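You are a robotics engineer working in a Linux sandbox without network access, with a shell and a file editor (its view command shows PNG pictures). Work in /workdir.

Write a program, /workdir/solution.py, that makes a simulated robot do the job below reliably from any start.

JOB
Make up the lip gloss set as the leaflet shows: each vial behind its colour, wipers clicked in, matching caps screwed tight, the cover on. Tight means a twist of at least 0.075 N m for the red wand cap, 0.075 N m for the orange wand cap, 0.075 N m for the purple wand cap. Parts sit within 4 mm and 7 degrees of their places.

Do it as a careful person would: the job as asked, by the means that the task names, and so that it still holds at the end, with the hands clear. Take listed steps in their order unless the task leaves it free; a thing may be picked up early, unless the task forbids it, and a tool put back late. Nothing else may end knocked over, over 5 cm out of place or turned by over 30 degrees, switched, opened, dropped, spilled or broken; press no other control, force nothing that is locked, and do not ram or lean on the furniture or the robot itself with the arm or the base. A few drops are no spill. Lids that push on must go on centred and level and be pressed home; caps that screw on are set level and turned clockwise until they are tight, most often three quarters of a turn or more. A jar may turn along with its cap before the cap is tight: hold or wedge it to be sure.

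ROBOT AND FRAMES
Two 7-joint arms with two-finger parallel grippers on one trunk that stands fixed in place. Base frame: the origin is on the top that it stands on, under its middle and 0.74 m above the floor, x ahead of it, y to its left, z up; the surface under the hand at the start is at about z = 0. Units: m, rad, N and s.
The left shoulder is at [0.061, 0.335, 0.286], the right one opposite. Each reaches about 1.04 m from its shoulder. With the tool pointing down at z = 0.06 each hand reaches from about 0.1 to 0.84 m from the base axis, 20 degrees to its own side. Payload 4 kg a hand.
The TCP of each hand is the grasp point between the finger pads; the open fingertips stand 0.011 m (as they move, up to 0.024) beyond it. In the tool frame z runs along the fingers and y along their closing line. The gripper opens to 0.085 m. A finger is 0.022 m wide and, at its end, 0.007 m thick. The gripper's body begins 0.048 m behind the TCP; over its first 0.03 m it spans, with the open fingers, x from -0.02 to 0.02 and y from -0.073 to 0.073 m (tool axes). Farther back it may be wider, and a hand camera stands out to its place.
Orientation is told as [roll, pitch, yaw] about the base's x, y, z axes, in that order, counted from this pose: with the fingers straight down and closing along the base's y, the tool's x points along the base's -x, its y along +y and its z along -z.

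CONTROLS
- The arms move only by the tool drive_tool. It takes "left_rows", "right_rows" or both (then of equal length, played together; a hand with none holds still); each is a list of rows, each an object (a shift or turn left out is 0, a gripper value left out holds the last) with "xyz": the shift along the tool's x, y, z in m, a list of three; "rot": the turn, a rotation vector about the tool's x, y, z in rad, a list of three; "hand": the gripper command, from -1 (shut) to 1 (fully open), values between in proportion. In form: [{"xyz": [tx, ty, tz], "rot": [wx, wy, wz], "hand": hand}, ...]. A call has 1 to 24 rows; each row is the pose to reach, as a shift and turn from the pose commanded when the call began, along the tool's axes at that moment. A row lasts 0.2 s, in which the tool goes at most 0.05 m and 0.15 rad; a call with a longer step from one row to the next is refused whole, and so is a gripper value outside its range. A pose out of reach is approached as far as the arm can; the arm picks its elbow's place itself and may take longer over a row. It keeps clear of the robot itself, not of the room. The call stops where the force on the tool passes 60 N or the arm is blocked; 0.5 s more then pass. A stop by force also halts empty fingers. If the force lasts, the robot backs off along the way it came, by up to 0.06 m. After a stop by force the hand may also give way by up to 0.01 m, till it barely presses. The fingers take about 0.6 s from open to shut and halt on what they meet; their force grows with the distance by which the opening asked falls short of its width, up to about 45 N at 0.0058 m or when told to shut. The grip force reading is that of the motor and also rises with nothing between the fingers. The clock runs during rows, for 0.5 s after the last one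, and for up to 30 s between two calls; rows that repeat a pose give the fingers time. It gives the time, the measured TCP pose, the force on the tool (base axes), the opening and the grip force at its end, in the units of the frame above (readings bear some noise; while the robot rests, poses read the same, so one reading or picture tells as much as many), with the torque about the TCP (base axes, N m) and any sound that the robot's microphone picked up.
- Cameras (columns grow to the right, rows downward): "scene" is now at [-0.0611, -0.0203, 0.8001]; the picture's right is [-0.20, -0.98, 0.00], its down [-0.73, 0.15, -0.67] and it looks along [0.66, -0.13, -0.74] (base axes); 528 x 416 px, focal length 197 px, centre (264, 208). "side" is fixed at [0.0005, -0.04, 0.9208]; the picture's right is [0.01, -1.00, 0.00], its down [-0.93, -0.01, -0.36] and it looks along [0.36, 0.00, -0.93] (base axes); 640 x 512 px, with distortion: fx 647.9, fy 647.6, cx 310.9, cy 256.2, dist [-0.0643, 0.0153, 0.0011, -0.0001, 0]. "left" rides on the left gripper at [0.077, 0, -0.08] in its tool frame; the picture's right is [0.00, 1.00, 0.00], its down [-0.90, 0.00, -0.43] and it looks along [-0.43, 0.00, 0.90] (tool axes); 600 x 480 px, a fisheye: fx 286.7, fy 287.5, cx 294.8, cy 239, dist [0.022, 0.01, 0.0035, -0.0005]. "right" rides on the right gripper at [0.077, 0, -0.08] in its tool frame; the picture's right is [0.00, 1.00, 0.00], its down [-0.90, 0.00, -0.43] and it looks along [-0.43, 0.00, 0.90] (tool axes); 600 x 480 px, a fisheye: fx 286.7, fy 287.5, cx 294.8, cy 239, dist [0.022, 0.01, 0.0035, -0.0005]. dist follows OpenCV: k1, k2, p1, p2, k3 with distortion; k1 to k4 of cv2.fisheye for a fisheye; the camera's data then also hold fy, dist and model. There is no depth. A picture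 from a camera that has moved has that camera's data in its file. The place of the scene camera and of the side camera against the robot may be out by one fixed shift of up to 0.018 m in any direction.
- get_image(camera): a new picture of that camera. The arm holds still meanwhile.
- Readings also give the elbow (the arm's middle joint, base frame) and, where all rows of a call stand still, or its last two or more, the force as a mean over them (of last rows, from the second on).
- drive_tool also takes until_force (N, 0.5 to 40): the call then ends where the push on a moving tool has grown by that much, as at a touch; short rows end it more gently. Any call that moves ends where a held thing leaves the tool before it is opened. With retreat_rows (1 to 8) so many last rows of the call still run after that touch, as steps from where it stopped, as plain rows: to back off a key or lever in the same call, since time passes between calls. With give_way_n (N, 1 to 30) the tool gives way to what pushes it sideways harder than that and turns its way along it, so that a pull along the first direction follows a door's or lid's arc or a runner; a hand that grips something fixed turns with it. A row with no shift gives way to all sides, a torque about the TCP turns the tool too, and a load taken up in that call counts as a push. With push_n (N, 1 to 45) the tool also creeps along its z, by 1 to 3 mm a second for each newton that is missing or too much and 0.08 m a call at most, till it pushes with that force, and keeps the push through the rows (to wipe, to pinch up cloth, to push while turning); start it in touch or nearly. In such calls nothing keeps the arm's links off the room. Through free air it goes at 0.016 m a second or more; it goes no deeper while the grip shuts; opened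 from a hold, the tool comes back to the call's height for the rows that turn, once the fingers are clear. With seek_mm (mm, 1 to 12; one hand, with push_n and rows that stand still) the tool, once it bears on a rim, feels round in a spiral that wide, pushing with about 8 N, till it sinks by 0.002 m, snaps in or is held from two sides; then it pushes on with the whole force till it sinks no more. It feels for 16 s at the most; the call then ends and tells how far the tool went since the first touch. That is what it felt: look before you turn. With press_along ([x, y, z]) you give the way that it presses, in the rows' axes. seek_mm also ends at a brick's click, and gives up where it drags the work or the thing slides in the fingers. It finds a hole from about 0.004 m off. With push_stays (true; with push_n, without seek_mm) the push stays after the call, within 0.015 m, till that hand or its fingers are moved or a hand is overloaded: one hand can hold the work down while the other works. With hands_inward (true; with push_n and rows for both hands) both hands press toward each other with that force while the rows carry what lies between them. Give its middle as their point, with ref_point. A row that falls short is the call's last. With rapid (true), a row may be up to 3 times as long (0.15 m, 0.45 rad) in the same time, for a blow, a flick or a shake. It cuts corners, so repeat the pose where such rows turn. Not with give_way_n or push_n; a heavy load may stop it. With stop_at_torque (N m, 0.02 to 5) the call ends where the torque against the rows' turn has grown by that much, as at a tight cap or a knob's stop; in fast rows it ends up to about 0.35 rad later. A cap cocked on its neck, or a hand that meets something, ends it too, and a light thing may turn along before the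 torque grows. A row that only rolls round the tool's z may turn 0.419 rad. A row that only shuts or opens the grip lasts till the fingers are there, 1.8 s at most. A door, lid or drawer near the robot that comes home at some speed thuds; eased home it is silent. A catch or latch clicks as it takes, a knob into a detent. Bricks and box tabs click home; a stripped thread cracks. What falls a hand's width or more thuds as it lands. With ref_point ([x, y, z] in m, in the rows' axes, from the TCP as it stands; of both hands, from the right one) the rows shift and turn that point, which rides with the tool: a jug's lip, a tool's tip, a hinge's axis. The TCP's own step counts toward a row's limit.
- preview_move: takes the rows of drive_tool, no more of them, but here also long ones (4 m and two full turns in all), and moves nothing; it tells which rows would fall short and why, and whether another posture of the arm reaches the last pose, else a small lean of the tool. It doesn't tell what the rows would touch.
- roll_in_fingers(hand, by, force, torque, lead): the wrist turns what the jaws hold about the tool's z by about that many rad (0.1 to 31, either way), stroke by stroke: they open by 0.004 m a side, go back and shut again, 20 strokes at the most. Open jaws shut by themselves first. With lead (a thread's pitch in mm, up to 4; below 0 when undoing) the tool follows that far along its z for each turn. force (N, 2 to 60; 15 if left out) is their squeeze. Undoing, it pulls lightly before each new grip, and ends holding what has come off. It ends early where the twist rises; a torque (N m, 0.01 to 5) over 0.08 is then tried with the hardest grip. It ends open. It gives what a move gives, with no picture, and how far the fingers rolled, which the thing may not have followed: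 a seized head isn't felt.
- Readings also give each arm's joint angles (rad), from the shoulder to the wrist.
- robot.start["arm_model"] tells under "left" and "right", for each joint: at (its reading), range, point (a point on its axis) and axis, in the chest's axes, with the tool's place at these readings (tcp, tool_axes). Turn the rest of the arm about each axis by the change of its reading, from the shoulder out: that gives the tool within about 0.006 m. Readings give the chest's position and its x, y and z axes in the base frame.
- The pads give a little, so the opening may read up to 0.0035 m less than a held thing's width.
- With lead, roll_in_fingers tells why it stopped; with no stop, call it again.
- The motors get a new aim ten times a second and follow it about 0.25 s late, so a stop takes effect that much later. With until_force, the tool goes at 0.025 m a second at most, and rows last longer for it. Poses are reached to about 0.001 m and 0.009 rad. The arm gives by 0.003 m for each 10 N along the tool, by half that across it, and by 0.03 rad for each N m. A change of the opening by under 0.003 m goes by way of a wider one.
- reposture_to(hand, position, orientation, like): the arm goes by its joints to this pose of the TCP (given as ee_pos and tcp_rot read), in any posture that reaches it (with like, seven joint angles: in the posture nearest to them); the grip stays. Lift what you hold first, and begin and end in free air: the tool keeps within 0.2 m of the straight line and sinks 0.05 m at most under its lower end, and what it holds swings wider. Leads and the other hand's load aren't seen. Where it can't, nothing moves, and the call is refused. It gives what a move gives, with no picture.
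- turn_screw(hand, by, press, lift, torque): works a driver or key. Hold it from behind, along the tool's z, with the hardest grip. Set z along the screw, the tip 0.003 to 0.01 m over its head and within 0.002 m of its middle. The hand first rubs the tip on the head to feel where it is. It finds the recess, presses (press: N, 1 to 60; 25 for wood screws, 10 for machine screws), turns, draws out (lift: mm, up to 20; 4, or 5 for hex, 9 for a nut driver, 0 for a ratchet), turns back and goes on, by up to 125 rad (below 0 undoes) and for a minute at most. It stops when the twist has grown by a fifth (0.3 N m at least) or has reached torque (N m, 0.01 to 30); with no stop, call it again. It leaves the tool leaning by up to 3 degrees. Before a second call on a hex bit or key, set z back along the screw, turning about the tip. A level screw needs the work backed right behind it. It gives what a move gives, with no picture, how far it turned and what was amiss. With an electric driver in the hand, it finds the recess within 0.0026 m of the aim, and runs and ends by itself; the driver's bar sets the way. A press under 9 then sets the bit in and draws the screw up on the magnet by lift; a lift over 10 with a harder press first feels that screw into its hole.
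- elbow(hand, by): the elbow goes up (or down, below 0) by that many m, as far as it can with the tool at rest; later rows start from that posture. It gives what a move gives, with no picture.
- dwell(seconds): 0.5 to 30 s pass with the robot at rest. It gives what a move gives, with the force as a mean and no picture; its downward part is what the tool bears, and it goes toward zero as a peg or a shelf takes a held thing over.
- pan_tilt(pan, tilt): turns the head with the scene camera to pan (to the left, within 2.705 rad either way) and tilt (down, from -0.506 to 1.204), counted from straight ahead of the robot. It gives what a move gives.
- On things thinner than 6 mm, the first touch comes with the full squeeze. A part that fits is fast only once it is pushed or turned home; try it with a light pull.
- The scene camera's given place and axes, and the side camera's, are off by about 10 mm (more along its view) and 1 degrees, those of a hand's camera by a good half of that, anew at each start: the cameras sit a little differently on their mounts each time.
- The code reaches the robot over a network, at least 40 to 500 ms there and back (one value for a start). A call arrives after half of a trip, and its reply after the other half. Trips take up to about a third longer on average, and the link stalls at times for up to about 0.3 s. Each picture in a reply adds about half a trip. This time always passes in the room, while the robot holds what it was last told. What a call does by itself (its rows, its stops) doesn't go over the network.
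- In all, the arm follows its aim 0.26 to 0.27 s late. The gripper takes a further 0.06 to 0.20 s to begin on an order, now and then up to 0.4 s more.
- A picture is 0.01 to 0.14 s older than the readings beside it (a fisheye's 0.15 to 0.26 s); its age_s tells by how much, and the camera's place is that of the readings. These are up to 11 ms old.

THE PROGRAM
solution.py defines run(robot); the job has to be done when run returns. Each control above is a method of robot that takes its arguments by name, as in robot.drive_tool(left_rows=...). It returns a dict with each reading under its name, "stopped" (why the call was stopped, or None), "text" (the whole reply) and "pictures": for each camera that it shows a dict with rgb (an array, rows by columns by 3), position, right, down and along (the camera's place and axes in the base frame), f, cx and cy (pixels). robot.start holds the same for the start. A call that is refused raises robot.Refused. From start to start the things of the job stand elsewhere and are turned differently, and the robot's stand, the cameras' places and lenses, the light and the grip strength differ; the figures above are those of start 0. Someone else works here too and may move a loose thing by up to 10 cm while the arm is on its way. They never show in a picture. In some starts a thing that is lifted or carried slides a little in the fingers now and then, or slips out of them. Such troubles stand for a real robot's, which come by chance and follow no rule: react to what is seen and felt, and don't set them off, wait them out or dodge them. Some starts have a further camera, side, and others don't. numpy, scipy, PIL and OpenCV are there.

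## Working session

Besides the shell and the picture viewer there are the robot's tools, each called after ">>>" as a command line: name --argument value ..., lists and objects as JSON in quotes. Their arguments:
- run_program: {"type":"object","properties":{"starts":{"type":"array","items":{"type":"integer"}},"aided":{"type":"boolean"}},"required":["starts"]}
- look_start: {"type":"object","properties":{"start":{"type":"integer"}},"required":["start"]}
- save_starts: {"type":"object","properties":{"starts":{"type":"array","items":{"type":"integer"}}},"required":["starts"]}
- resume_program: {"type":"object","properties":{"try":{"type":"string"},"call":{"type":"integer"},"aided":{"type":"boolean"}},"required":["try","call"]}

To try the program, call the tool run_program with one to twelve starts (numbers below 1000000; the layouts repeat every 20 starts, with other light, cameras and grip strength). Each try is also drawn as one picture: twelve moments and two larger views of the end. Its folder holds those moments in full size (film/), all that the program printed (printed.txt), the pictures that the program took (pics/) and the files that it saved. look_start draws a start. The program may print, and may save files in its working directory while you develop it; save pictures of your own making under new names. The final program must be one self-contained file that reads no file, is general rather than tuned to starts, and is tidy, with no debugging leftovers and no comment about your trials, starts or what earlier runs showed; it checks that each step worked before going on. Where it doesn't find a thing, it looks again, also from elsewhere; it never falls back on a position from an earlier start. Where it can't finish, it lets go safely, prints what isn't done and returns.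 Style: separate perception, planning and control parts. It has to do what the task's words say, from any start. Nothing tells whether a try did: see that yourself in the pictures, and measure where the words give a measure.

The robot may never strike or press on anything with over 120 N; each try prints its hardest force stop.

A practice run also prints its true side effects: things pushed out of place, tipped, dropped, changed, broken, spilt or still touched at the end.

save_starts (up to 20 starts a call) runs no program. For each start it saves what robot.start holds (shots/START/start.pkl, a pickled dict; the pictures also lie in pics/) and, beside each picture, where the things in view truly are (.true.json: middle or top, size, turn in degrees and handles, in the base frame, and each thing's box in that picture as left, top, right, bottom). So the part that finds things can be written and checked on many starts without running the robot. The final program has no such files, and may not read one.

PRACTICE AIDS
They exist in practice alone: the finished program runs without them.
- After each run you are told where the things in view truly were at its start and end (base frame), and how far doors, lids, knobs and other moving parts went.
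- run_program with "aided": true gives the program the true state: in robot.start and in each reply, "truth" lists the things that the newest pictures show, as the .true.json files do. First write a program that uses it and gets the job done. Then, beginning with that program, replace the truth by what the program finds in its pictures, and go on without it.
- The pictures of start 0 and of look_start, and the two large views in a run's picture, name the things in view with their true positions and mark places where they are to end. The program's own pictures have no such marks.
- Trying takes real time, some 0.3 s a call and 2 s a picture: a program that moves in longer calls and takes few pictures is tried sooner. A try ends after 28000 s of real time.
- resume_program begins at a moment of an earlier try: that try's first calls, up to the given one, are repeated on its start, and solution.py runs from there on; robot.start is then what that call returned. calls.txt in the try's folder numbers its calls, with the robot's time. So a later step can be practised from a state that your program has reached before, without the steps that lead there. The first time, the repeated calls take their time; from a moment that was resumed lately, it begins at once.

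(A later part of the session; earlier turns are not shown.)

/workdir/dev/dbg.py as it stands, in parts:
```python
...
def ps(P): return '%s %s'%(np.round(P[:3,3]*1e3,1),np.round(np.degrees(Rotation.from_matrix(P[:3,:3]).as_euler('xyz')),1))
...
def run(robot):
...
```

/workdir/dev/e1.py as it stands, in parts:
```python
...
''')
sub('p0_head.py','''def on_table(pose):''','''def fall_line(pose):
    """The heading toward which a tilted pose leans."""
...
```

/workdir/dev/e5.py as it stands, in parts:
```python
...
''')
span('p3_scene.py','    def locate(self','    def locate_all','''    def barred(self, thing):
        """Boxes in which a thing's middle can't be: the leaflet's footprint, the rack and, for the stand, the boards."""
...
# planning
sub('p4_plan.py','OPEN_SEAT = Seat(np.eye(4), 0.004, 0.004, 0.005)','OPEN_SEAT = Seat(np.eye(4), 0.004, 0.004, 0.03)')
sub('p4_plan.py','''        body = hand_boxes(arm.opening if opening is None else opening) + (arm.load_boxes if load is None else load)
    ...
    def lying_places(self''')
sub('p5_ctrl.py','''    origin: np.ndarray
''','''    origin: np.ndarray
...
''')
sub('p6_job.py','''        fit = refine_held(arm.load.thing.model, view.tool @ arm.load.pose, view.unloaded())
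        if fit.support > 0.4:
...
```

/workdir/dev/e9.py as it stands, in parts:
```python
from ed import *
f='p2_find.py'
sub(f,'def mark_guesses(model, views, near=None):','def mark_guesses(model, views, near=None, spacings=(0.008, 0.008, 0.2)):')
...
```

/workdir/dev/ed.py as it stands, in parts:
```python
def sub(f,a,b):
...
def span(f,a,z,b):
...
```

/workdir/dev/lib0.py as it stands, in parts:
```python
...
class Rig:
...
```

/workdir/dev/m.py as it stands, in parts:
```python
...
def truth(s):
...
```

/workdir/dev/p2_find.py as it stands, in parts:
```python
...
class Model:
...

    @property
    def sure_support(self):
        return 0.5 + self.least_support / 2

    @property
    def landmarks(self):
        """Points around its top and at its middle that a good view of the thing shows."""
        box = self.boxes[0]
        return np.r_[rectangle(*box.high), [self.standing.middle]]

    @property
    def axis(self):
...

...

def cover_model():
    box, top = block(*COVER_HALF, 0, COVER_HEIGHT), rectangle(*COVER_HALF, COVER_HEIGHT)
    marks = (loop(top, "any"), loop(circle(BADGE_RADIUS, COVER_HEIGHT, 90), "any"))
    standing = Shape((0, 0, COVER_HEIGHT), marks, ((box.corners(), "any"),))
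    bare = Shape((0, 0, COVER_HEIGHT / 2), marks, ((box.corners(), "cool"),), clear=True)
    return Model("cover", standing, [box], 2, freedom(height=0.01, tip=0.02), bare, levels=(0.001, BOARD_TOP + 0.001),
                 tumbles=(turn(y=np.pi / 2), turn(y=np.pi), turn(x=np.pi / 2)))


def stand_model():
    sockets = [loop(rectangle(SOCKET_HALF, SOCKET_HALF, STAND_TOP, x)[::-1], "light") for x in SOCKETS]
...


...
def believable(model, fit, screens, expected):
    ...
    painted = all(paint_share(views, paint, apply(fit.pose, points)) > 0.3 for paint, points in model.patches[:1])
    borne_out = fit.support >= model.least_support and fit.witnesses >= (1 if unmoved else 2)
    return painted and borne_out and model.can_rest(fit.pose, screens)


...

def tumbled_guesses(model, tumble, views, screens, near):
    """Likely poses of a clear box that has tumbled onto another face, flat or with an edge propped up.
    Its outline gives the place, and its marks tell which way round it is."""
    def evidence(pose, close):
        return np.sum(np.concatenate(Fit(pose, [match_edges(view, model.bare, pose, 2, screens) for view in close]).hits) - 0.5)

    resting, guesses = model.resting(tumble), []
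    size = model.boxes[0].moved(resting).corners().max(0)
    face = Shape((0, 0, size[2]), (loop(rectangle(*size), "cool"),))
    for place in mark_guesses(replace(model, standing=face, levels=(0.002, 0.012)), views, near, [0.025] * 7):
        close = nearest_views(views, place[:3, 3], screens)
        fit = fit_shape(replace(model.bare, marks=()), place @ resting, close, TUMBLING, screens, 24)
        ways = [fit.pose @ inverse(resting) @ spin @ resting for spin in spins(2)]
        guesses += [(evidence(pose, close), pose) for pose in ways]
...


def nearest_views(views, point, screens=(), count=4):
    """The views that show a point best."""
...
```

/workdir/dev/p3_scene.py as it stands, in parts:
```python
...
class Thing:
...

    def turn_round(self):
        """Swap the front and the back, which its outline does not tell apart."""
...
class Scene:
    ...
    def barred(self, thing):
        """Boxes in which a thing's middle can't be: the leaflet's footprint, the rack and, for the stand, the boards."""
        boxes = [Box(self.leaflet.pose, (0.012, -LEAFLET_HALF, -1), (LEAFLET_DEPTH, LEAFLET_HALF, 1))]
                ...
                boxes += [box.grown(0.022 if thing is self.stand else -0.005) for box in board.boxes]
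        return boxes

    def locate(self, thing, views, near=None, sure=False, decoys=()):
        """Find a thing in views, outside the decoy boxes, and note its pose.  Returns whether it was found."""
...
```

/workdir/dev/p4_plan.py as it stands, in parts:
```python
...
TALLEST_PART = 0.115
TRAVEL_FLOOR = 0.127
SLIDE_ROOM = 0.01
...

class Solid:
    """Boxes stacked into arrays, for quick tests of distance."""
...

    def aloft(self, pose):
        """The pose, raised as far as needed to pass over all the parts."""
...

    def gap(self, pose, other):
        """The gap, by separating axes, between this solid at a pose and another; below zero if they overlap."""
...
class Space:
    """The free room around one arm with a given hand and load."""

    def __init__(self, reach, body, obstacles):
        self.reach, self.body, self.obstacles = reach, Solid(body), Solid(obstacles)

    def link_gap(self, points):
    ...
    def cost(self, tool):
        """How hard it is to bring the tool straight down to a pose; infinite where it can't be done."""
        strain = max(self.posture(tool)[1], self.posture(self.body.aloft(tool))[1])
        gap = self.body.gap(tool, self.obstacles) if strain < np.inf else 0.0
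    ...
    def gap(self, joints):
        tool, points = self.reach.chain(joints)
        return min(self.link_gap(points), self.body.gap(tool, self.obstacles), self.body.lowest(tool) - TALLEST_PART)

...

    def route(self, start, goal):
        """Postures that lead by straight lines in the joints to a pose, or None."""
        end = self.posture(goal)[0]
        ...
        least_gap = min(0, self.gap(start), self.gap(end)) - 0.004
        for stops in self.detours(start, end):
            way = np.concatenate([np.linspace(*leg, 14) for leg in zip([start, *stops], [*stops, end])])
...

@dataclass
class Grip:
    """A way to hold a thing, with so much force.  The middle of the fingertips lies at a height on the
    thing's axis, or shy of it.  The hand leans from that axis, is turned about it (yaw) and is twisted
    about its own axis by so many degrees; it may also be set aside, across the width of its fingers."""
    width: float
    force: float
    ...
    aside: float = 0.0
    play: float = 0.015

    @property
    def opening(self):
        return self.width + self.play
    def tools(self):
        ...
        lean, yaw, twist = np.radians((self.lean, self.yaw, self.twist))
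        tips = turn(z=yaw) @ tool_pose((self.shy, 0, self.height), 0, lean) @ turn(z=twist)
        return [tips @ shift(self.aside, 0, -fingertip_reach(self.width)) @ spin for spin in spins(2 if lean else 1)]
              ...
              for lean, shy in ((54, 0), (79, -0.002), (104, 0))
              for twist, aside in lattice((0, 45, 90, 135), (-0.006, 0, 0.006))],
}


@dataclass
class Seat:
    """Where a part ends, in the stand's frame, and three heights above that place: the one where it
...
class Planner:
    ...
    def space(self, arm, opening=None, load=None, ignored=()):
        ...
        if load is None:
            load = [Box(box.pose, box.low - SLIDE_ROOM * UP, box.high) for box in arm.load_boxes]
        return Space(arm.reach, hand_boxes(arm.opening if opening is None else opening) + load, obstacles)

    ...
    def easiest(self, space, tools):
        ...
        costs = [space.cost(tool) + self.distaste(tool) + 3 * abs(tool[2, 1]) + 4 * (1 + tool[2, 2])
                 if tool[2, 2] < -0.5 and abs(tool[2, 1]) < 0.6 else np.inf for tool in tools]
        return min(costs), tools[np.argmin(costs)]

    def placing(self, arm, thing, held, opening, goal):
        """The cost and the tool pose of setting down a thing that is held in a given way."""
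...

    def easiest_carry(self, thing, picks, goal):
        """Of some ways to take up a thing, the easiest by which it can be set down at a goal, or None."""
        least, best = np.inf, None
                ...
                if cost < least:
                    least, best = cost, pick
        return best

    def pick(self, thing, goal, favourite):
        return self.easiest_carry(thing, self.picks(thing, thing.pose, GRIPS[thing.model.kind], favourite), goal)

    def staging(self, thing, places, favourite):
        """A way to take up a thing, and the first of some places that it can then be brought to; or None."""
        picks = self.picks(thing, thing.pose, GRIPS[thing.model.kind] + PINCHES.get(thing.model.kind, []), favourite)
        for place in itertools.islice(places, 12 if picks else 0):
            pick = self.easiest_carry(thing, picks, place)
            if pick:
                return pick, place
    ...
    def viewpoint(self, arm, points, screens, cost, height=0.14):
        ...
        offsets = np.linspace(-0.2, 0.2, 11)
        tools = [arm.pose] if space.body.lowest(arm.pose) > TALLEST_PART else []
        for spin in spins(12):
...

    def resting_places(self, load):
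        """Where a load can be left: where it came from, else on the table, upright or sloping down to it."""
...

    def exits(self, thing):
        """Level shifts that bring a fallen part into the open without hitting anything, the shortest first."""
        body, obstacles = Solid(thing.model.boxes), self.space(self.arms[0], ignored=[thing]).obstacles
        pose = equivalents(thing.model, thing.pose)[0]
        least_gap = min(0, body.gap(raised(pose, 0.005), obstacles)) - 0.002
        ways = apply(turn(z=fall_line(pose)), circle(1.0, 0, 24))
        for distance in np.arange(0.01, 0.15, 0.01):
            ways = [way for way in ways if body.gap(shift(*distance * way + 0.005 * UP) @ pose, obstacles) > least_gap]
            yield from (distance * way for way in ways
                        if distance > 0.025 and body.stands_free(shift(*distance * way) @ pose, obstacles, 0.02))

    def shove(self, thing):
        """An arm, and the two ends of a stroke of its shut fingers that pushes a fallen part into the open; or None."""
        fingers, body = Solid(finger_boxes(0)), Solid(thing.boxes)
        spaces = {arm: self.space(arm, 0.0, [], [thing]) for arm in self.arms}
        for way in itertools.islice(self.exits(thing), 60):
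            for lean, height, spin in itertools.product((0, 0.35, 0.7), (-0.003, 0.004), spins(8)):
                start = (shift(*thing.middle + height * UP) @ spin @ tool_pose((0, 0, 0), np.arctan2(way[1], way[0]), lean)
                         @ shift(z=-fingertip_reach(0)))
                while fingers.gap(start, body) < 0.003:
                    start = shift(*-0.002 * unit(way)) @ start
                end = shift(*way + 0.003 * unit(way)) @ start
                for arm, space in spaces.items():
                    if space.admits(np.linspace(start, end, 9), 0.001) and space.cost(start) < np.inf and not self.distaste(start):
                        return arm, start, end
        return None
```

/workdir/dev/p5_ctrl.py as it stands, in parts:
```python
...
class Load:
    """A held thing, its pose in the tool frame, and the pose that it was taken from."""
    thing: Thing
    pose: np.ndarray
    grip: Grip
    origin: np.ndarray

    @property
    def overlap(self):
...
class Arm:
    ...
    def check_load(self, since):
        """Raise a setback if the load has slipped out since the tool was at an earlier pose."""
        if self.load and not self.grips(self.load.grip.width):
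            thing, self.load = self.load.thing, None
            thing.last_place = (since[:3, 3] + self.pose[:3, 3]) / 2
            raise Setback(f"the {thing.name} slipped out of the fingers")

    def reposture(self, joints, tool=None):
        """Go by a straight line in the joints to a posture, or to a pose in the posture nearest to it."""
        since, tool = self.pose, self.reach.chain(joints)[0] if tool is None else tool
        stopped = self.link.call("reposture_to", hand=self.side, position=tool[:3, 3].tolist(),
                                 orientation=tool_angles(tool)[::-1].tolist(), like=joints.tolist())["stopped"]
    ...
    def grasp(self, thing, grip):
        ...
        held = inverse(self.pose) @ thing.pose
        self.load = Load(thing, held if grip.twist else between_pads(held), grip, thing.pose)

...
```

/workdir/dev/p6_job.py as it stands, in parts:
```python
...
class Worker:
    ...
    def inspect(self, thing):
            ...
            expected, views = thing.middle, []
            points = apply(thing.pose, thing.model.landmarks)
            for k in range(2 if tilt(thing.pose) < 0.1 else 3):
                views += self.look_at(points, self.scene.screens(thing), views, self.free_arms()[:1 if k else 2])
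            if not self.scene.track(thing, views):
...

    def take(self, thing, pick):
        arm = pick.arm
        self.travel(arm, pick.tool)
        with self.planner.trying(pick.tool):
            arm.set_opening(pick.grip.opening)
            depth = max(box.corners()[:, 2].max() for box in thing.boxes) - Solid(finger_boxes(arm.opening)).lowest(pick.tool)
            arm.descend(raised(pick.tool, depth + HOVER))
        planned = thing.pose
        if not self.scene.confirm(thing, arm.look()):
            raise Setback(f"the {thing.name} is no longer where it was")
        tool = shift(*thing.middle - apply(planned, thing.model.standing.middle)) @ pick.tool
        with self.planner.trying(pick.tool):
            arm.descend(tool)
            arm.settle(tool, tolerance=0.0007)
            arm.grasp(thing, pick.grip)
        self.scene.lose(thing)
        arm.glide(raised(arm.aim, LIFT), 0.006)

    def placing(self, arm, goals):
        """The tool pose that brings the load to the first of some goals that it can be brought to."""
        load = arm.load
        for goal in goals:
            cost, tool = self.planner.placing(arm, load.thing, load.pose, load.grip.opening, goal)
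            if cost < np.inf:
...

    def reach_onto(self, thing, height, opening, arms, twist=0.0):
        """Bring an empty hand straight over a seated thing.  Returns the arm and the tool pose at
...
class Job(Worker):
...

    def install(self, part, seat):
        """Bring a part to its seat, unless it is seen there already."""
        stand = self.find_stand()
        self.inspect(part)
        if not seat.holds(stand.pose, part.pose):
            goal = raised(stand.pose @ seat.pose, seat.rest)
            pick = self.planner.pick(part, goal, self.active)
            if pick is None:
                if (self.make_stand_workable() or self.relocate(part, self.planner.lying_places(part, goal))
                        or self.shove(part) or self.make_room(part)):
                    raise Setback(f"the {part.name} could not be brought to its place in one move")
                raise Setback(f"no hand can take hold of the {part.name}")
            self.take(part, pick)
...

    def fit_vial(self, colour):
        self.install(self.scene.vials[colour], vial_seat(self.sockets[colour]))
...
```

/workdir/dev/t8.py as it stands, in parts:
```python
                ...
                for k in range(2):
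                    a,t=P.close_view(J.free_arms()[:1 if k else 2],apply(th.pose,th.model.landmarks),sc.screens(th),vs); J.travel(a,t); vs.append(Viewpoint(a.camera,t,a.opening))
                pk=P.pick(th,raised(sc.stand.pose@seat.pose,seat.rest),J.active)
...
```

View /workdir/view/a.png

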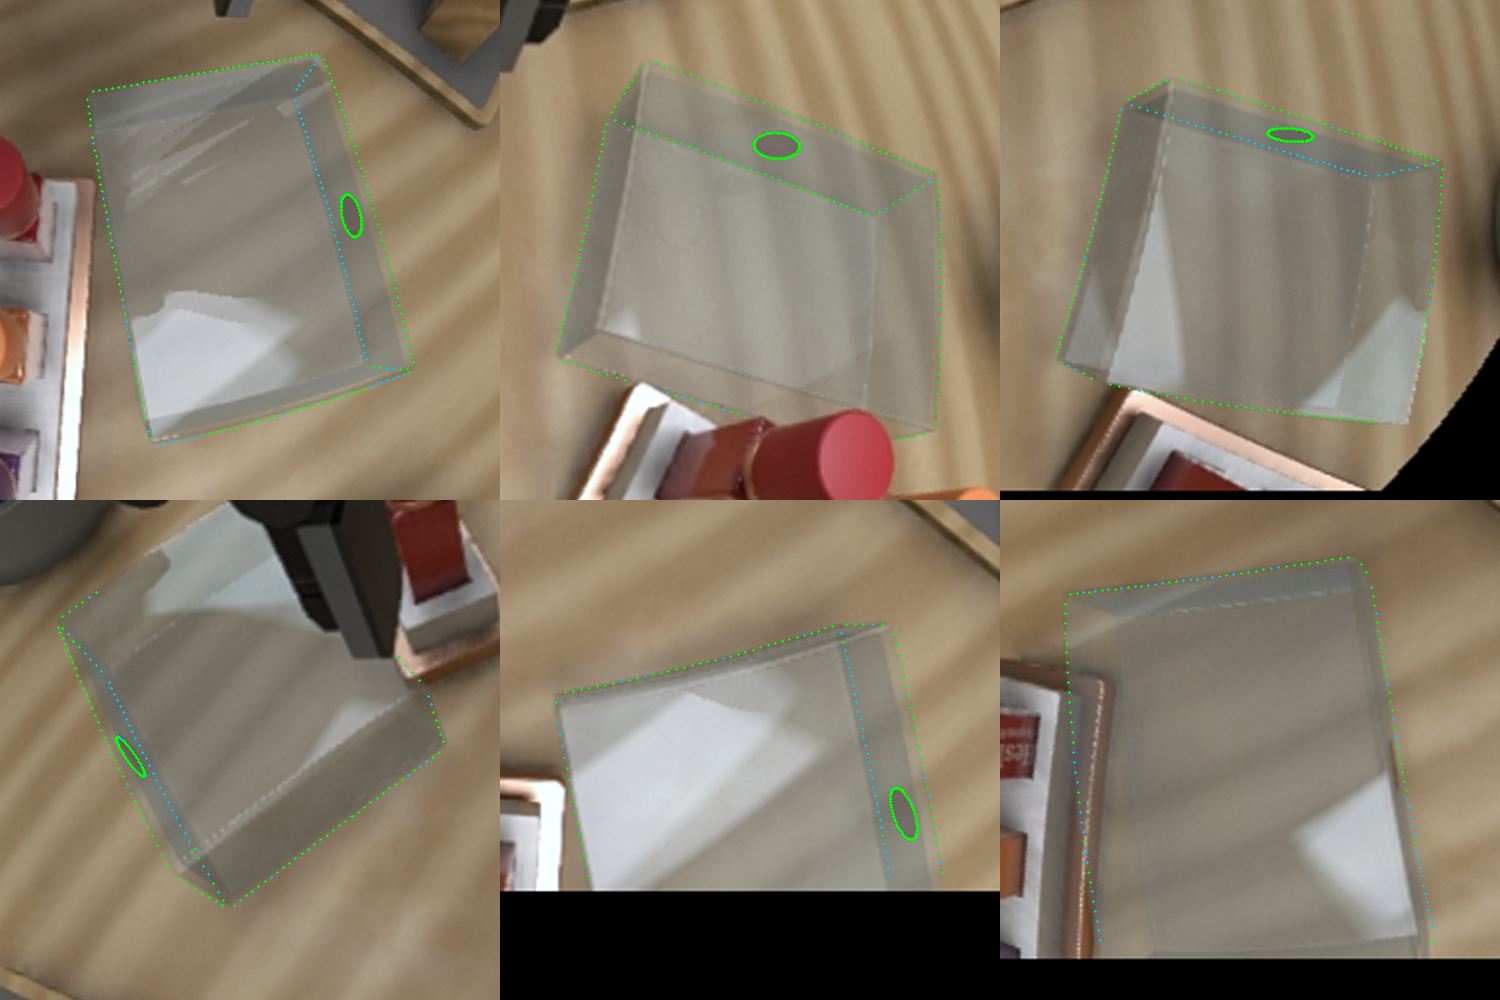

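```bash
cd /workdir/dev && cat > e10.py <<'E'
from ed import *
import re
f='p2_find.py'
span(f,'def cover_model','def stand_model','''def cover_model():
    box, top = block(*COVER_HALF, 0, COVER_HEIGHT), loop(rectangle(*COVER_HALF, COVER_HEIGHT), "any")
    badge = loop(circle(BADGE_RADIUS, COVER_HEIGHT, 90), "any")
    standing = Shape((0, 0, COVER_HEIGHT), (top, badge), ((box.corners(), "any"),))
    bare = Shape((0, 0, COVER_HEIGHT / 2), (badge,), ((box.corners(), "cool"),), clear=True)
    return Model("cover", standing, [box], 2, freedom(height=0.01, tip=0.02), bare, levels=(0.001, BOARD_TOP + 0.001),
                 tumbles=(turn(y=np.pi / 2), turn(y=np.pi), turn(x=np.pi / 2)))


''')
span(f,'def tumbled_guesses','def nearest_views','''def tumbled_guesses(model, tumble, views, screens, near):
    """The likeliest pose of a clear box that has tumbled onto another face, both ways round."""
    resting, outline = model.resting(tumble), replace(model.bare, marks=())
    size = model.boxes[0].moved(resting).corners().max(0)
    face = Shape((0, 0, size[2]), (loop(rectangle(*size), "cool"),))
    places = mark_guesses(replace(model, standing=face, levels=(0.002, 0.012)), views, near, [0.025] * 7)
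    fits = [fit_shape(outline, place @ resting, nearest_views(views, place[:3, 3], screens), TUMBLING, screens, 24)
            for place in places]
    best = max(fits, key=lambda fit: np.sum(np.concatenate(fit.hits) - 0.5))
    return [best.pose @ inverse(resting) @ spin @ resting for spin in spins(2)]


''')
sub(f,'''    borne_out = fit''','''    if model.tumbles:
        badge = replace(model.bare, bodies=())
        painted = Fit(fit.pose, [match_edges(view, badge, fit.pose, 2, screens) for view in views]).support > 0.4
    borne_out = fit''')
span(f,'''    @property
    def landmarks''','''    @property
    def axis''','')
f='p3_scene.py'
sub(f,'''    def turn_round(''','''    @property
    def top(self):
        return max(box.corners()[:, 2].max() for box in self.boxes)

    @property
    def landmarks(self):
        """Its middle and its highest corners, which a good view of the thing shows."""
        corners = self.boxes[0].corners()
        return np.r_[corners[np.argsort(corners[:, 2])[4:]], [self.middle]]

    def turn_round(''')
sub(f,'''can't be: the leaflet's footprint, the rack and, for the stand, the boards."""''','''can't be: the leaflet's footprint, the rack, the stand and its parts."""''')
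sub(f,'''        return boxes

    def locate(''','''        if thing in self.parts and self.stand.pose is not None:
            boxes += [self.stand.boxes[0].grown(0.005), *(part.boxes[0].grown(-0.002) for part in self.seated)]
        return boxes

    def locate(''')
f='p4_plan.py'
span(f,'    def aloft(self, pose):','    def gap(self, pose, other)','')
sub(f,'TRAVEL_FLOOR = 0.127','HEADROOM = 0.012')
sub(f,'''hand and load."""

    def __init__(self, reach, body, obstacles):
        self.reach, self.body, self.obstacles = reach, Solid(body), Solid(obstacles)
''','''hand and load.  It travels above the skyline of the parts."""

    def __init__(self, reach, body, obstacles, skyline):
        self.reach, self.body, self.obstacles, self.skyline = reach, Solid(body), Solid(obstacles), skyline

    def aloft(self, tool):
        """The pose, raised as far as needed to pass over all the parts."""
        return raised(tool, max(0.0, self.skyline + HEADROOM - self.body.lowest(tool)))
''')
sub(f,'self.body.lowest(tool) - TALLEST_PART','self.body.lowest(tool) - self.skyline')
sub(f,'> TALLEST_PART else','> space.skyline else')
sub(f,'''        return Space(arm.reach, hand_boxes(arm.opening if opening is None else opening) + load, obstacles)''',
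'''        skyline = max([TALLEST_PART] + [part.top for part in self.scene.parts if part.pose is not None])
        return Space(arm.reach, hand_boxes(arm.opening if opening is None else opening) + load, obstacles, skyline)''')
sub(f,'''across the width of its fingers."""''','''across the width of its fingers.
    A wall is held off the axis by an offset, and the fingers have to be slid over it."""''')
sub(f,'''    play: float = 0.015

''','''    play: float = 0.015
    offset: float = 0.0

''')
sub(f,'tool_pose((self.shy, 0, self.height), 0, lean)','tool_pose((self.shy, self.offset, self.height), 0, lean)')
sub(f,'''lattice((0, 45, 90, 135), (-0.006, 0, 0.006))],
''','''lattice((0, 45, 90, 135), (-0.006, 0, 0.006))],
    "cover": [Grip(0.042, 25, *hold, play=0.018)
              for hold in ((0.073, 45, 0.04), (0.049, 90, 0.035), (0.025, 135, 0.04), (0.03, 180, 0))]
    + [Grip(COVER_WALL, 40, *hold, yaw=90, offset=end * (COVER_HALF[0] - COVER_WALL / 2)) for end in (1, -1)
       for hold in ((-0.0014, 110, -0.0122), (0.0034, 122, -0.0102), (0.0087, 135, -0.0082), (0.0155, 148, -0.0067))],
''')
span(f,'    def resting_places','    def exits','''    def open_places(self, thing, attitude):
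        return self.free_places(thing, attitude, range(-135, 181, 45), 0.04)

    def resting_places(self, load):
        """Where a load can be left: where it came from, else on the table, upright or sloping down to it."""
        yield load.origin
        model = load.thing.model
        slopes = (0, 90) if model.axis[:, 2].min() == 0 else (90, 50)
        for attitude in (*(turn(y=angle) for angle in np.radians(slopes)), *model.tumbles):
            yield from itertools.islice(self.open_places(load.thing, model.resting(attitude)), 60)

    def lying_places(self, thing, goal):
        """Free poses on its side from which a part can be brought to a goal in one move."""
        grips = [grip for grip in GRIPS[thing.model.kind] if grip.lean >= 45]
        for place in self.open_places(thing, thing.model.lying):
            if all(self.easiest_carry(thing, self.picks(thing, place @ turn(x=skew), grips), goal)
                   for skew in (-0.2, 0.2)):
                yield place

    def righting_places(self, thing, attitude, following, goal):
        """Free poses of a box in one attitude from which it can be turned to the following one, or reach the goal."""
        model = thing.model
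        for place in self.open_places(thing, model.resting(attitude)):
            picks = self.picks(thing, place, GRIPS[model.kind] + PINCHES[model.kind] * (following is not None))
            middle = shift(*apply(place, model.bare.middle)[:2])
            goals = [goal] if following is None else [middle @ spin @ model.resting(following) for spin in spins(4)]
            if any(self.easiest_carry(thing, picks, pose) for pose in goals):
                yield place

    def stopovers(self, thing, goal):
        """Series of places by way of which a part can reach a goal, the shortest way first."""
        if not thing.model.tumbles:
            return [self.lying_places(thing, goal)]
        attitudes = (np.eye(4), *thing.model.tumbles)
        return [self.righting_places(thing, *pair, goal) for pair in zip(attitudes, (None, *attitudes))]

''')
for f in ('p4_plan.py','p6_job.py'):
    s=open(f).read(); open(f,'w').write(s.replace('.body.aloft(','.aloft('))
sub('p0_head.py','BADGE_RADIUS','COVER_WALL = 0.002\nBADGE_RADIUS')
f='p5_ctrl.py'
sub(f,'''and the pose that it was taken from."""''','''and the pose that it was taken from.
    A slack load has left the pads, but may still hang between the fingers."""''')
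sub(f,'''    origin: np.ndarray
''','''    origin: np.ndarray
    slack: bool = False
''')
span(f,'        if self.load and not self.grips','    def reposture','''        load = self.load
        if load and not load.slack and not self.grips(load.grip.width):
            may_hang = load.thing.model.kind == "wiper"
            self.load = replace(load, pose=shift(z=0.03) @ load.pose, slack=True) if may_hang else None
            load.thing.last_place = (since[:3, 3] + self.pose[:3, 3]) / 2
            raise Setback(f"the {load.thing.name} slipped out of the fingers")

''')
sub(f,'held if grip.twist else','held if grip.twist or grip.offset else')
f='p6_job.py'
sub(f,'''            points = apply(thing.pose, thing.model.landmarks)
''','')
sub(f,'views += self.look_at(points, self.scene.screens(thing)','views += self.look_at(thing.landmarks, self.scene.screens(thing)')
span(f,'    def take(','    def placing(','''    def take(self, thing, pick):
        arm, planned = pick.arm, thing.pose
        back = shift(z=-0.04 if pick.grip.offset else 0)
        self.travel(arm, pick.tool @ back)
        with self.planner.trying(pick.tool):
            arm.set_opening(pick.grip.opening)
            depth = thing.top - Solid(finger_boxes(arm.opening)).lowest(pick.tool @ back)
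            arm.descend(raised(pick.tool @ back, depth + HOVER))
        if not self.scene.confirm(thing, arm.look()):
            raise Setback(f"the {thing.name} is no longer where it was")
        if thing.model.symmetry == 2:
            tool = thing.pose @ inverse(planned) @ pick.tool
        else:
            tool = shift(*thing.middle - apply(planned, thing.model.standing.middle)) @ pick.tool
        with self.planner.trying(pick.tool):
            for pose in (tool @ back, tool) if pick.grip.offset else (tool,):
                arm.descend(pose)
                arm.settle(pose, tolerance=0.0007)
            arm.grasp(thing, pick.grip)
        self.scene.lose(thing)
        arm.glide(raised(arm.aim, LIFT), 0.006)

''')
span(f,'    def install(','    def fit_vial(','''    def install(self, part, seat):
        """Bring a part to its seat, unless it is seen there already."""
        stand = self.find_stand()
        self.inspect(part)
        if not seat.holds(stand.pose, part.pose):
            self.insert(self.fetch(part, seat), seat)
            self.inspect(part)
        if not seat.holds(stand.pose, part.pose):
            raise Setback(f"the {part.name} is not in its place")
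        self.scene.seat(part)

''')
sub(f,'''    def reach_onto(''','''    def fetch(self, part, seat):
        """Take up a part so that it can be brought to a seat, if need be after turning it over or freeing it.
        Returns the arm that holds it."""
        for _ in range(6):
            goal = raised(self.scene.stand.pose @ seat.pose, seat.rest)
            pick = self.planner.pick(part, goal, self.active)
            if pick:
                self.take(part, pick)
                return pick.arm
            stopovers = (self.relocate(part, places) for places in self.planner.stopovers(part, goal))
            if not (self.make_stand_workable() or any(stopovers) or self.shove(part) or self.make_room(part)):
                break
            self.inspect(part)
        raise Setback(f"no hand can take hold of the {part.name}")

    def reach_onto(''')
E
python3 e10.py; sed -i 's/apply(th.pose,th.model.landmarks)/th.landmarks/' t8.py t16.py; cat t16.py; cat t20.py
```

```text
# Monte Carlo: can a fallen part be planned back?
from t8 import *
def scatter(J,th,rng):
    sc=J.scene; a=th.middle.copy(); th.pose=None
    while True:
        p=a+(sc.stand.middle-a)*rng.random()+rng.normal(0,.05,3)
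        tl={'vial':90,'wiper':79,'cap':80 if rng.random()<.5 else 90}[th.model.kind]
        r=th.model.boxes[0].high[0]; mid=np.array(th.model.standing.middle)
        for lvl in (0,BOARD_TOP):
            P=shift(*p[:2],lvl+r*(1 if tl!=80 else 1.2))@turn(z=rng.random()*6.28)@turn(y=np.radians(tl))@shift(*-mid)
            obs=Solid([b for t in sc.known() for b in t.boxes]+room_boxes(sc.leaflet.pose))
            if Solid(th.model.boxes).gap(raised(P,.004),obs)>0: sc.put(th,P); return
if __name__=='__main__':
  tot={}
  for s in map(int,sys.argv[1:]):
    rng=np.random.default_rng(s); rob,J=setup(s); P=J.planner; sc=J.scene; out=[]; t0=time.time()
    for kind,f in (('vials',vial_seat),('wipers',wiper_seat),('caps',cap_seat)):
        for n in range(4):
            sc.seated.clear(); fill(J,s)
            if not P.workable(sc.stand.pose,3.): sc.stand.pose=next(filter(P.workable,P.free_places(sc.stand,turn(z=heading(sc.stand.pose)))))
            for k2,f2 in (('vials',vial_seat),('wipers',wiper_seat)):
                if k2==kind: break
                for c,x in zip(COLOURS,SOCKETS): t=getattr(sc,k2)[c]; t.pose=sc.stand.pose@f2(x).pose; sc.seat(t)
            th=getattr(sc,kind)[COLOURS[n%3]]; seat=f(SOCKETS[n%3])
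            if th.pose is None: continue
            scatter(J,th,rng); goal=raised(sc.stand.pose@seat.pose,seat.rest)
            pk=P.pick(th,goal,J.active); r='D'
            if not pk:
                r='R' if P.staging(th,P.lying_places(th,goal),J.active) else 'S' if P.shove(th) else 'X'
                if r=='X': out.append('%d/%d'%(len(P.picks(th,th.pose,GRIPS[th.model.kind]+PINCHES[th.model.kind])),len(list(itertools.islice(P.lying_places(th,goal),12))))+'%s%s'%(kind[:2],np.int32(np.r_[th.middle*1e3,np.degrees(np.arctan2(th.pose[1,2],th.pose[0,2]))])))
            tot[kind+r]=tot.get(kind+r,0)+1
    print(s,*out,'%.0fs'%(time.time()-t0),flush=True)
  print(sorted(tot.items()))
# cover fits at rest and held, against the truth
from t18 import *
def run(pat):
  for d in sorted(glob.glob('/workdir/runs/%s_start*/'%pat)):
    if not os.path.exists(d+'log.pkl'): continue
    L=pickle.load(open(d+'log.pkl','rb')); s=int(d.split('start')[1][:-1])
    ks=[k for k,p in enumerate(L) if p['who'].startswith('fit_cover')]
    if len(ks)<4 or not L[ks[2]]['who'].endswith('take>look'): continue
    V=mkviews(L,ks[:4]); sc=mkscene(L[ks[0]]); c=sc.cover
    t=[t for t in (L[ks[2]]['truth'] or truth(s%20)) if 'cover' in t['name']][0]
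    sc.locate(c,V[:2]); f=refine(c.model,c.pose,V[:2],sc.screens(c),2); ok=sc.confirm(c,V[2])
    e=lambda P,t:np.round((apply(P,(0,0,.049))-t['centre'])@P[:3,:3]*1e3,1)
    out='%s sup %.2f %s err %s tilt %.1f/%s'%(d[-12:],f.support,ok,e(c.pose,t),np.degrees(tilt(c.pose)),t['tilt'])
    v=V[3].unloaded()
    if v.info['held']:
        g=v.tool@v.info['held'][1]; f=refine_held(c.model,g,v); out+=' | held %.2f %s'%(f.support,ps(inverse(g)@f.pose))
        for G in (raised(f.pose,.005),f.pose@shift(z=.08)@turn(y=.08)@shift(z=-.08)):
            f2=refine_held(c.model,G,v); out+=' re %.1f'%(1e3*length(f2.pose[:3,3]-f.pose[:3,3]))
    print(out,flush=True)
if __name__=='__main__': run(sys.argv[1])
```

```bash
cd /workdir/dev && cat > t22.py <<'E'
# Monte Carlo: can a fallen cover be planned back?
from t8 import *
def scatter(J,rng,n):
    sc=J.scene; th=sc.cover; a=th.middle.copy(); P0=th.pose; th.pose=None; m=th.model
    obs=Solid([b for t in sc.known() for b in t.boxes]+room_boxes(sc.leaflet.pose))
    B=sc.wand_board.pose
    if n==0:
        x=apply(inverse(B),a)[0]; gap=rng.uniform(.05,.075); t=np.arctan2(gap,.055)
        sc.put(th,B@shift(x,-.03+gap,.009)@turn(x=t)@shift(y=.021)); return
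    while True:
        for lvl in (0,BOARD_TOP):
            if lvl==0:
                if n%2: Q=B@shift(*apply(inverse(B),a)[:2]+(0,.08)+rng.normal(0,.025,2))@turn(z=np.pi+rng.normal(0,.4))
                else: Q=shift(*(a+(sc.stand.middle-a)*rng.random()+rng.normal(0,.07,3))[:2])@turn(z=rng.random()*6.28)
            P=raised(Q@m.resting(m.tumbles[2]),lvl)
            if Solid(m.boxes).gap(raised(P,.004),obs)>0: sc.put(th,P); return
def att(P): return 'UEDL'[np.argmax([P[2,2],abs(P[2,0]),-P[2,2],abs(P[2,1])])]
if __name__=='__main__':
  tot={}
  for s in map(int,sys.argv[1:]):
    rng=np.random.default_rng(s); rob,J=setup(s); P=J.planner; sc=J.scene; out=[]; t0=time.time(); th=sc.cover
    for n in range(6):
        sc.seated.clear(); fill(J,s)
        if not P.workable(sc.stand.pose,3.): sc.stand.pose=next(filter(P.workable,P.free_places(sc.stand,turn(z=heading(sc.stand.pose)))))
        for k2,f2 in (('vials',vial_seat),('wipers',wiper_seat),('caps',cap_seat)):
            for c,x in zip(COLOURS,SOCKETS): t=getattr(sc,k2)[c]; t.pose=sc.stand.pose@f2(x).pose; sc.seat(t)
        scatter(J,rng,n); goal=raised(sc.stand.pose@cover_seat().pose,.004); r=''
        for k in range(7):
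            if P.pick(th,goal,J.active): r+='.'; break
            plan=next(filter(None,(P.staging(th,pl,J.active) for pl in P.stopovers(th,goal))),None)
            if plan:
                pk,pl=plan; a=pk.arm; a.load=Load(th,pk.held,pk.grip,th.pose); th.pose=None; sp=P.space(a,pk.grip.width)
                tool=J.placing(a,[pl]); q=sp.posture(sp.aloft(pk.tool))[0]
                r+=att(pl)+a.side[0]+('' if q is not None and sp.route(q,sp.aloft(tool)) else '!')
                a.load=None; sc.put(th,pl)
                continue
            plan=P.shove(th)
            if not plan: r+='X'; break
            r+='S'; sc.put(th,shift(*plan[2][:3,3]-plan[1][:3,3])@th.pose)
        out.append(r); tot[r[-1]]=tot.get(r[-1],0)+1
    print(s,*out,'%.0fs'%(time.time()-t0),flush=True)
  print(sorted(tot.items()))
E
export OMP_NUM_THREADS=1; python3 t22.py 0 1 2 3 4 5 6 7 8 9 > /tmp/a.txt 2>&1 & python3 t22.py 10 11 12 13 14 15 16 17 18 19 > /tmp/b.txt 2>&1; wait; cat /tmp/a.txt /tmp/b.txt
```

```text
Still running in the background as job /tmp/bash_jobs.1000/715a0364218d (pid 28290).
```

```bash
cat /tmp/a.txt /tmp/b.txt
```

```text
0 SSSSSSS DlEr. LlDrDlDlDlDlDl SDlEr. Dr!Er!Ur. DlEr. 66s
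1 SSSSSSS DrEl. X DrEl. X DrEl. 39s
2 SSSSSSS DlEl. LlDlDlEr!. DlEl. SSDlEl. DlEl. 55s
3 SSSSSSS DrElUr. LrDrErUl. DrElUr. DrErUl. DrElUr. 60s
4 SSSSSSS DlEl. SSSLlDlDlEr! DlDlEr!Ul. SSSLrDlDlEr! LrDlDlEr!Ul. 113s
5 SSSSSSS DrEr. SDrErUl!. DlEr. DlDrDrDrDrDrDr DlEr. 73s
6 SSSSSSS SDlElUr. Dl!ElUl!. SSDr!ElUr. SSSSSSDl Dl!ElUr. 102s
7 SSSSSSS DlEl. DlElUl. Dl!Er!Ur. SDr!El!Ul. DlEl. 54s
10 SSSSSSS DlEr!Ur. DrEr!Ur. DlEr!Ur. DrEr!Ul!. DlEr!Ur. 54s
11 SSSSSSS DlEr. DlEr. Dl!Er. SSSSSSS DlDlDlDlDlDlDl 90s
12 SSSSSSS DlEr!. SSSSSSS DlEr. SSLlDrEr!. DlEr. 69s
13 SSSSSSS DrEl. DlEl. DrEl. LlDrDrEr!. LlDrDrEr!. 77s
14 SSSSSSS LlDl!El. SDr!El. DlEr. Dr!El. LlDl!El. 121s
15 SSSSSSS DrDrDrDrDrDrDr LrDr!Er!. LrDlDlEr!. LlDr!Er!. LrDlDlEr!. 152s
```

```bash
kill -- -$(cat /tmp/bash_jobs.1000/715a0364218d/pid); cd /workdir/dev && cat > e11.py <<'E'
from ed import *
f='p4_plan.py'
span(f,'    def righting_places','    def exits','''    def righting_places(self, thing, attitude, following):
        """Free poses in one attitude to which a box can be brought, and from which it can be turned to the
        following attitude; of the nearest few, the easiest first."""
        model, options = thing.model, []
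        picks = self.picks(thing, thing.pose, all_grips(model))
        for place in self.open_places(thing, model.resting(attitude)) if turning(model, picks, attitude) else ():
            cost = self.easiest_carry(thing, turning(model, picks, attitude), place)[0]
            if cost < np.inf:
                onward = turning(model, self.picks(thing, place, all_grips(model)), following)
                options += [(cost + pick.cost, place) for pick in onward[:1]]
            if len(options) == 16:
                break
        return [place for _, place in sorted(options, key=lambda option: option[0])]

    def stopovers(self, thing, goal):
        """Series of places by way of which a part can reach a goal, the shortest way first."""
        if thing.model.tumbles:
            attitudes = (np.eye(4), np.eye(4), *thing.model.tumbles)
            yield from (self.righting_places(thing, *pair) for pair in zip(attitudes[1:], attitudes))
        else:
            yield self.lying_places(thing, goal)

''')
sub(f,'''@dataclass
class Pick:''','''def all_grips(model):
    return GRIPS[model.kind] + PINCHES.get(model.kind, [])


def points_down(tool):
    return tool[2, 2] < -0.5 and abs(tool[2, 1]) < 0.6


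def turning(model, picks, attitude):
    """Those picks with which the hand still points down once the thing is turned to an attitude."""
    poses = equivalents(model, attitude)
    return [pick for pick in picks if any(points_down(pose @ inverse(pick.held)) for pose in poses)]


@dataclass
class Pick:''')
sub(f,'if tool[2, 2] < -0.5 and abs(tool[2, 1]) < 0.6 else','if points_down(tool) else')
sub(f,'GRIPS[thing.model.kind] + PINCHES.get(thing.model.kind, []), favourite','all_grips(thing.model), favourite')
sub(f,'''the easiest by which it can be set down at a goal, or None."""''','''the easiest by which it can be set down at a goal (or None), after its cost."""''')
sub(f,'''                    least, best = cost, pick
        return best''','''                    least, best = cost, pick
        return least, best''')
sub(f,'GRIPS[thing.model.kind], favourite), goal)','GRIPS[thing.model.kind], favourite), goal)[1]')
sub(f,'pick = self.easiest_carry(thing, picks, place)\n','pick = self.easiest_carry(thing, picks, place)[1]\n')
sub(f,'grips), goal)\n','grips), goal)[1]\n')
f='t22.py'
sub(f,"if q is not None and sp.route(q,sp.aloft(tool)) else '!')","if q is not None and sp.route(q,sp.aloft(tool)) else why(sp,q,tool))")
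sub(f,'def att(','''def why(sp,q,tool):
    e=sp.posture(sp.aloft(tool))[0]
    if q is None: return '!start'
    if e is None: return '!end'
    return '!%s%s'%(np.round(q,1),np.round(e,1))
def att(''')
sub(f,'range(6):\n        sc.seated','range(1,6):\n        sc.seated')
E
python3 e11.py; export OMP_NUM_THREADS=1; timeout 500 python3 t22.py 0 4 6 7  > /tmp/a.txt 2>&1 & timeout 500 python3 t22.py 10 14 15 > /tmp/b.txt 2>&1; wait; cat /tmp/a.txt /tmp/b.txt | sed -E 's/ +/ /g'
```

```text
0 DlErUl. DrErUl. DlErUl. DlErUl. DlErUl. 66s
4 DlEl. DlEr. Dl![ 1.1 0.6 0. 2. -1. -0.3 0.7][1.3 0.5 0. 1.8 1. 0.9 1.1]El. DlEl. DlEl. 69s
6 SDlEl!end. SSSSSSS SDrEl!end. DrElUr. SSSSSSS 52s
7 DlEr. SDlEr. DlEr. SSDlEr. DlEr. 59s
[('.', 18), ('S', 2)]
10 DlEr. DrEl!end. DlEr. DlEr. LrDrElUl!start. 64s
14 DlEr. SSLrDrEl. DlEr. DrEl. Dl![ 1.3 0.4 0. 2.3 -1. -0.5 0.5][1.3 0.8 0. 1.2 0.9 1.1 1.4]Er![-0.8 0.5 -0.7 1.9 -0.5 1. 2.1][ 1. 0.3 -0. 2.1 0.4 1.5 0.4]. 87s
15 DlErUl![2.4 0.4 0. 2.4 0.6 1.3 0.3][ 0.9 0.5 0. 1.6 -0.5 1.5 2.4]. DrErUl![2.4 0.4 0. 2.4 0.6 1.3 0.3][ 0.9 0.5 0. 1.6 -0.5 1.5 2.4]. SSSSSSS LrDlErUl![2.4 0.4 0. 2.4 0.6 1.3 0.3][ 0.9 0.5 0. 1.6 -0.5 1.5 2.4]. DlErUl![2.4 0.4 0. 2.4 0.6 1.3 0.3][ 0.9 0.5 0. 1.6 -0.5 1.5 2.4]. 76s
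[('.', 14), ('S', 1)]
```

```bash
cd /workdir/dev && cat > e12.py <<'E'
from ed import *
f='p4_plan.py'
sub(f,'''    def route(self, start, goal):
        """Postures that lead by straight lines in the joints to a pose, or None."""''','''    def route(self, start, goal, tries=None):
        """Postures that lead by straight lines in the joints to a pose, or None if so many tries find none."""''')
sub(f,'for stops in self.detours(start, end):','for stops in itertools.islice(self.detours(start, end), tries):')
sub(f,'''            load = [Box(box.pose, box.low - SLIDE_ROOM * UP, box.high) for box in arm.load_boxes]
''','''            load = with_slide_room(arm.load_boxes)
''')
sub(f,'''class Solid:''','''def with_slide_room(boxes):
    return [Box(box.pose, box.low - SLIDE_ROOM * UP, box.high) for box in boxes]


class Solid:''')
span(f,'    def easiest_carry','    def pick(','''    def carrying(self, thing, pick, tool):
        """The cost of lifting a thing over the other parts and carrying it to a tool pose."""
        load = with_slide_room(box.moved(pick.held) for box in thing.model.boxes)
        space = self.space(pick.arm, pick.grip.width, load, [thing])
        start, end = (space.posture(space.aloft(pose))[0] for pose in (pick.tool, tool))
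        if start is None or end is None:
            return np.inf
        return 0.0 if space.route(start, space.aloft(tool), 80) else 5.0

    def easiest_carry(self, thing, picks, goal):
        """Of some ways to take up a thing, the easiest that brings it to a goal (or None), after its cost."""
        least, best = np.inf, None
        for pick in picks:
            if pick.cost < least:
                cost, tool = self.placing(pick.arm, thing, pick.held, pick.grip.opening, goal)
                if pick.cost + cost < least:
                    cost += self.carrying(thing, pick, tool)
                if pick.cost + cost < least:
                    least, best = pick.cost + cost, pick
        return least, best

''')
span(f,'    def exits(',None,'''    def exits(self, thing):
        """Level shifts that bring a fallen part into the open without hitting anything, the shortest first."""
        body, obstacles = Solid(thing.model.boxes), self.space(self.arms[0], ignored=[thing]).obstacles
        pose = equivalents(thing.model, thing.pose)[0]
        least_gap = min(0, body.gap(raised(pose, 0.005), obstacles)) - 0.002
        ways = apply(turn(z=fall_line(pose)), circle(1.0, 0, 24))
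        for distance in np.arange(0.01, 0.2, 0.01):
            ways = [way for way in ways if body.gap(shift(*distance * way + 0.005 * UP) @ pose, obstacles) > least_gap]
            for way in ways if distance > 0.025 else ():
                place = shift(*distance * way) @ pose
                if body.stands_free(place, obstacles, 0.02):
                    if not thing.model.tumbles or self.picks(thing, place, all_grips(thing.model)):
                        yield distance * way

    def shove(self, thing):
        """An arm, and the ends of a stroke of its shut fingers that pushes a fallen part into the open; or None."""
        fingers, body = Solid(finger_boxes(0)), Solid(thing.boxes)
        spaces = {arm: self.space(arm, 0.0, [], [thing]) for arm in self.arms}
        middle = apply(thing.pose, thing.model.bare.middle)
        for way in itertools.islice(self.exits(thing), 60):
            for lean, height, spin in itertools.product((0, 0.35, 0.7), (-0.003, 0.004), spins(8)):
                tips = shift(*middle + height * UP) @ spin @ tool_pose((0, 0, 0), np.arctan2(way[1], way[0]), lean)
                start = tips @ shift(z=-fingertip_reach(0))
                while fingers.gap(start, body) < 0.003:
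                    start = shift(*-0.002 * unit(way)) @ start
                end = shift(*way + 0.003 * unit(way)) @ start
                for arm, space in spaces.items():
                    clear = space.admits(np.linspace(start, end, 9), 0.001) and space.cost(start) < np.inf
                    if clear and not self.distaste(start):
                        return arm, start, end
        return None


''')
f='t22.py'
sub(f,"if not plan: r+='X'; break","if not plan: r+='X%s'%np.int32(np.r_[apply(th.pose,th.model.bare.middle)*1e3,np.degrees(fall_line(th.pose))]); break")
sub(f,"return '!%s%s'%(np.round(q,1),np.round(e,1))","return '!'")
E
python3 e12.py; export OMP_NUM_THREADS=1; timeout 560 python3 t22.py 1 4 6 7 2 3 5  > /tmp/a.txt 2>&1 & timeout 560 python3 t22.py 10 14 15 11 12 13 16 > /tmp/b.txt 2>&1; wait; cat /tmp/a.txt /tmp/b.txt | sed -E 's/ +/ /g'
```

```text
1 DlEl. SDrEl. DrEl. X[361 -35 30 87] DlEr. 120s
4 DlEl. DlEl. DlEr. DlEl. DlEl. 119s
6 SDlEl. SSSSSSS SDrEl. DrElUr. SSSSSSS 72s
7 DrEr. SDlEr. DlEr. SSDrEr. DlEr. 128s
10 DlEr. DrEl. DlEr. DlEr. LrDrEl. 96s
14 DrElUr. SLrDlErUr. DlErUr. DrElUr. DlErUr. 200s
15 DlErUl!. DrErUl!. SSLrDrErUl!. LrDrEl. DlEl. 134s
11 DlErUl. LlDlErUl. DlErUl. DrErUl. LrDrEl. 117s
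```

```bash
cd /workdir/dev && cat > t23.py <<'E'
from t22 import *
import cProfile,pstats
s=int(sys.argv[1]); rng=np.random.default_rng(s); rob,J=setup(s); P=J.planner; sc=J.scene; th=sc.cover; m=th.model
for n in range(1,6):
    sc.seated.clear(); fill(J,s)
    for k2,f2 in (('vials',vial_seat),('wipers',wiper_seat),('caps',cap_seat)):
        for c,x in zip(COLOURS,SOCKETS): t=getattr(sc,k2)[c]; t.pose=sc.stand.pose@f2(x).pose; sc.seat(t)
    scatter(J,rng,n)
    print(n,np.int32(np.r_[apply(th.pose,m.bare.middle)*1e3,np.degrees(fall_line(th.pose))]),[(p.arm.side[0],p.grip.lean,round(p.cost,1)) for p in P.picks(th,th.pose,all_grips(m))])
    if n==2:
        for a in (np.eye(4),*m.tumbles): print(len(list(P.open_places(th,m.resting(a)))))
        pl=P.shove(th); print(ps(pl[1]),ps(pl[2]))
        for p in P.picks(th,th.pose,all_grips(m)): print(P.carrying(th,p,p.tool))
    if n==4:
        cProfile.run("next(filter(None,(P.staging(th,pl,J.active) for pl in P.stopovers(th,None))),None)",'/tmp/prof'); pstats.Stats('/tmp/prof').sort_stats('cumtime').print_stats(14)
E
OMP_NUM_THREADS=1 python3 t23.py 6 | grep -v '^$' | cut -c1-200 | sed 's/np.float64//g'
```

```text
1 [ 481 -342   21  -58] []
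2 [339 -92  30 -22] [('l', 110, (2.2)), ('r', 110, (3.4))]
30
56
30
0
[395.87 -20.07  50.68] [-180.    0. -173.] [375.57 -46.09  50.68] [-180.    0. -173.]
0.0
0.0
3 [ 442 -323   30   20] [('r', 110, (1.6)), ('r', 110, (2.6))]
4 [ 306 -137   30  145] [('r', 110, (2.1)), ('r', 122, (2.9)), ('r', 110, (3.1)), ('r', 135, (4.3))]
Tue Dec 22 23:15:34 2026    /tmp/prof
         1604940 function calls in 4.042 seconds
   Ordered by: cumulative time
   List reduced from 184 to 14 due to restriction <14>
   ncalls  tottime  percall  cumtime  percall filename:lineno(function)
        1    0.000    0.000    4.050    4.050 {built-in method builtins.exec}
        1    0.000    0.000    4.050    4.050 <string>:1(<module>)
        1    0.000    0.000    4.050    4.050 {built-in method builtins.next}
        4    0.000    0.000    4.050    1.013 <string>:1(<genexpr>)
        4    0.000    0.000    3.611    0.903 /workdir/dev/p4_plan.py:520(stopovers)
        4    0.000    0.000    3.611    0.903 /workdir/dev/p4_plan.py:524(<genexpr>)
        3    0.001    0.000    3.611    1.204 /workdir/dev/p4_plan.py:506(righting_places)
       14    0.016    0.001    2.475    0.177 /workdir/dev/p4_plan.py:353(picks)
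      876    0.007    0.000    1.678    0.002 /workdir/dev/p4_plan.py:341(easiest)
      828    0.004    0.000    1.653    0.002 /workdir/dev/p4_plan.py:129(cost)
     2221    0.514    0.000    1.241    0.001 /workdir/dev/p4_plan.py:42(gap)
     1699    0.010    0.000    1.233    0.001 /workdir/dev/p4_plan.py:118(posture)
       31    0.000    0.000    1.128    0.036 /workdir/dev/p4_plan.py:374(easiest_carry)
     1199    0.001    0.000    1.022    0.001 {built-in method builtins.all}
5 [ 405 -352   30   17] []
```

```bash
cd /workdir; cd dev; python3 - <<'E'
from m import *
ims=[cv2.imread(f'/workdir/shots/{s}/pics/000_scene.png')[...,::-1] for s in (6,14,2,10)]
sheet(ims,2,'/workdir/view/a.png',1.2)
print([ (s,[t['centre'][:2] for t in truth(s) if 'leaflet' in t['name']][0]) for s in range(20)])
E
```

```text
[(0, [0.618, 0.02]), (1, [0.539, 0.09]), (2, [0.611, 0.037]), (3, [0.556, 0.168]), (4, [0.564, 0.044]), (5, [0.618, 0.12]), (6, [0.501, -0.023]), (7, [0.568, 0.12]), (8, [0.56, -0.01]), (9, [0.564, 0.053]), (10, [0.543, -0.051]), (11, [0.545, 0.093]), (12, [0.51, 0.054]), (13, [0.568, 0.02]), (14, [0.443, 0.13]), (15, [0.549, 0.044]), (16, [0.502, 0.094]), (17, [0.455, 0.092]), (18, [0.554, -0.014]), (19, [0.512, -0.009])]
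```

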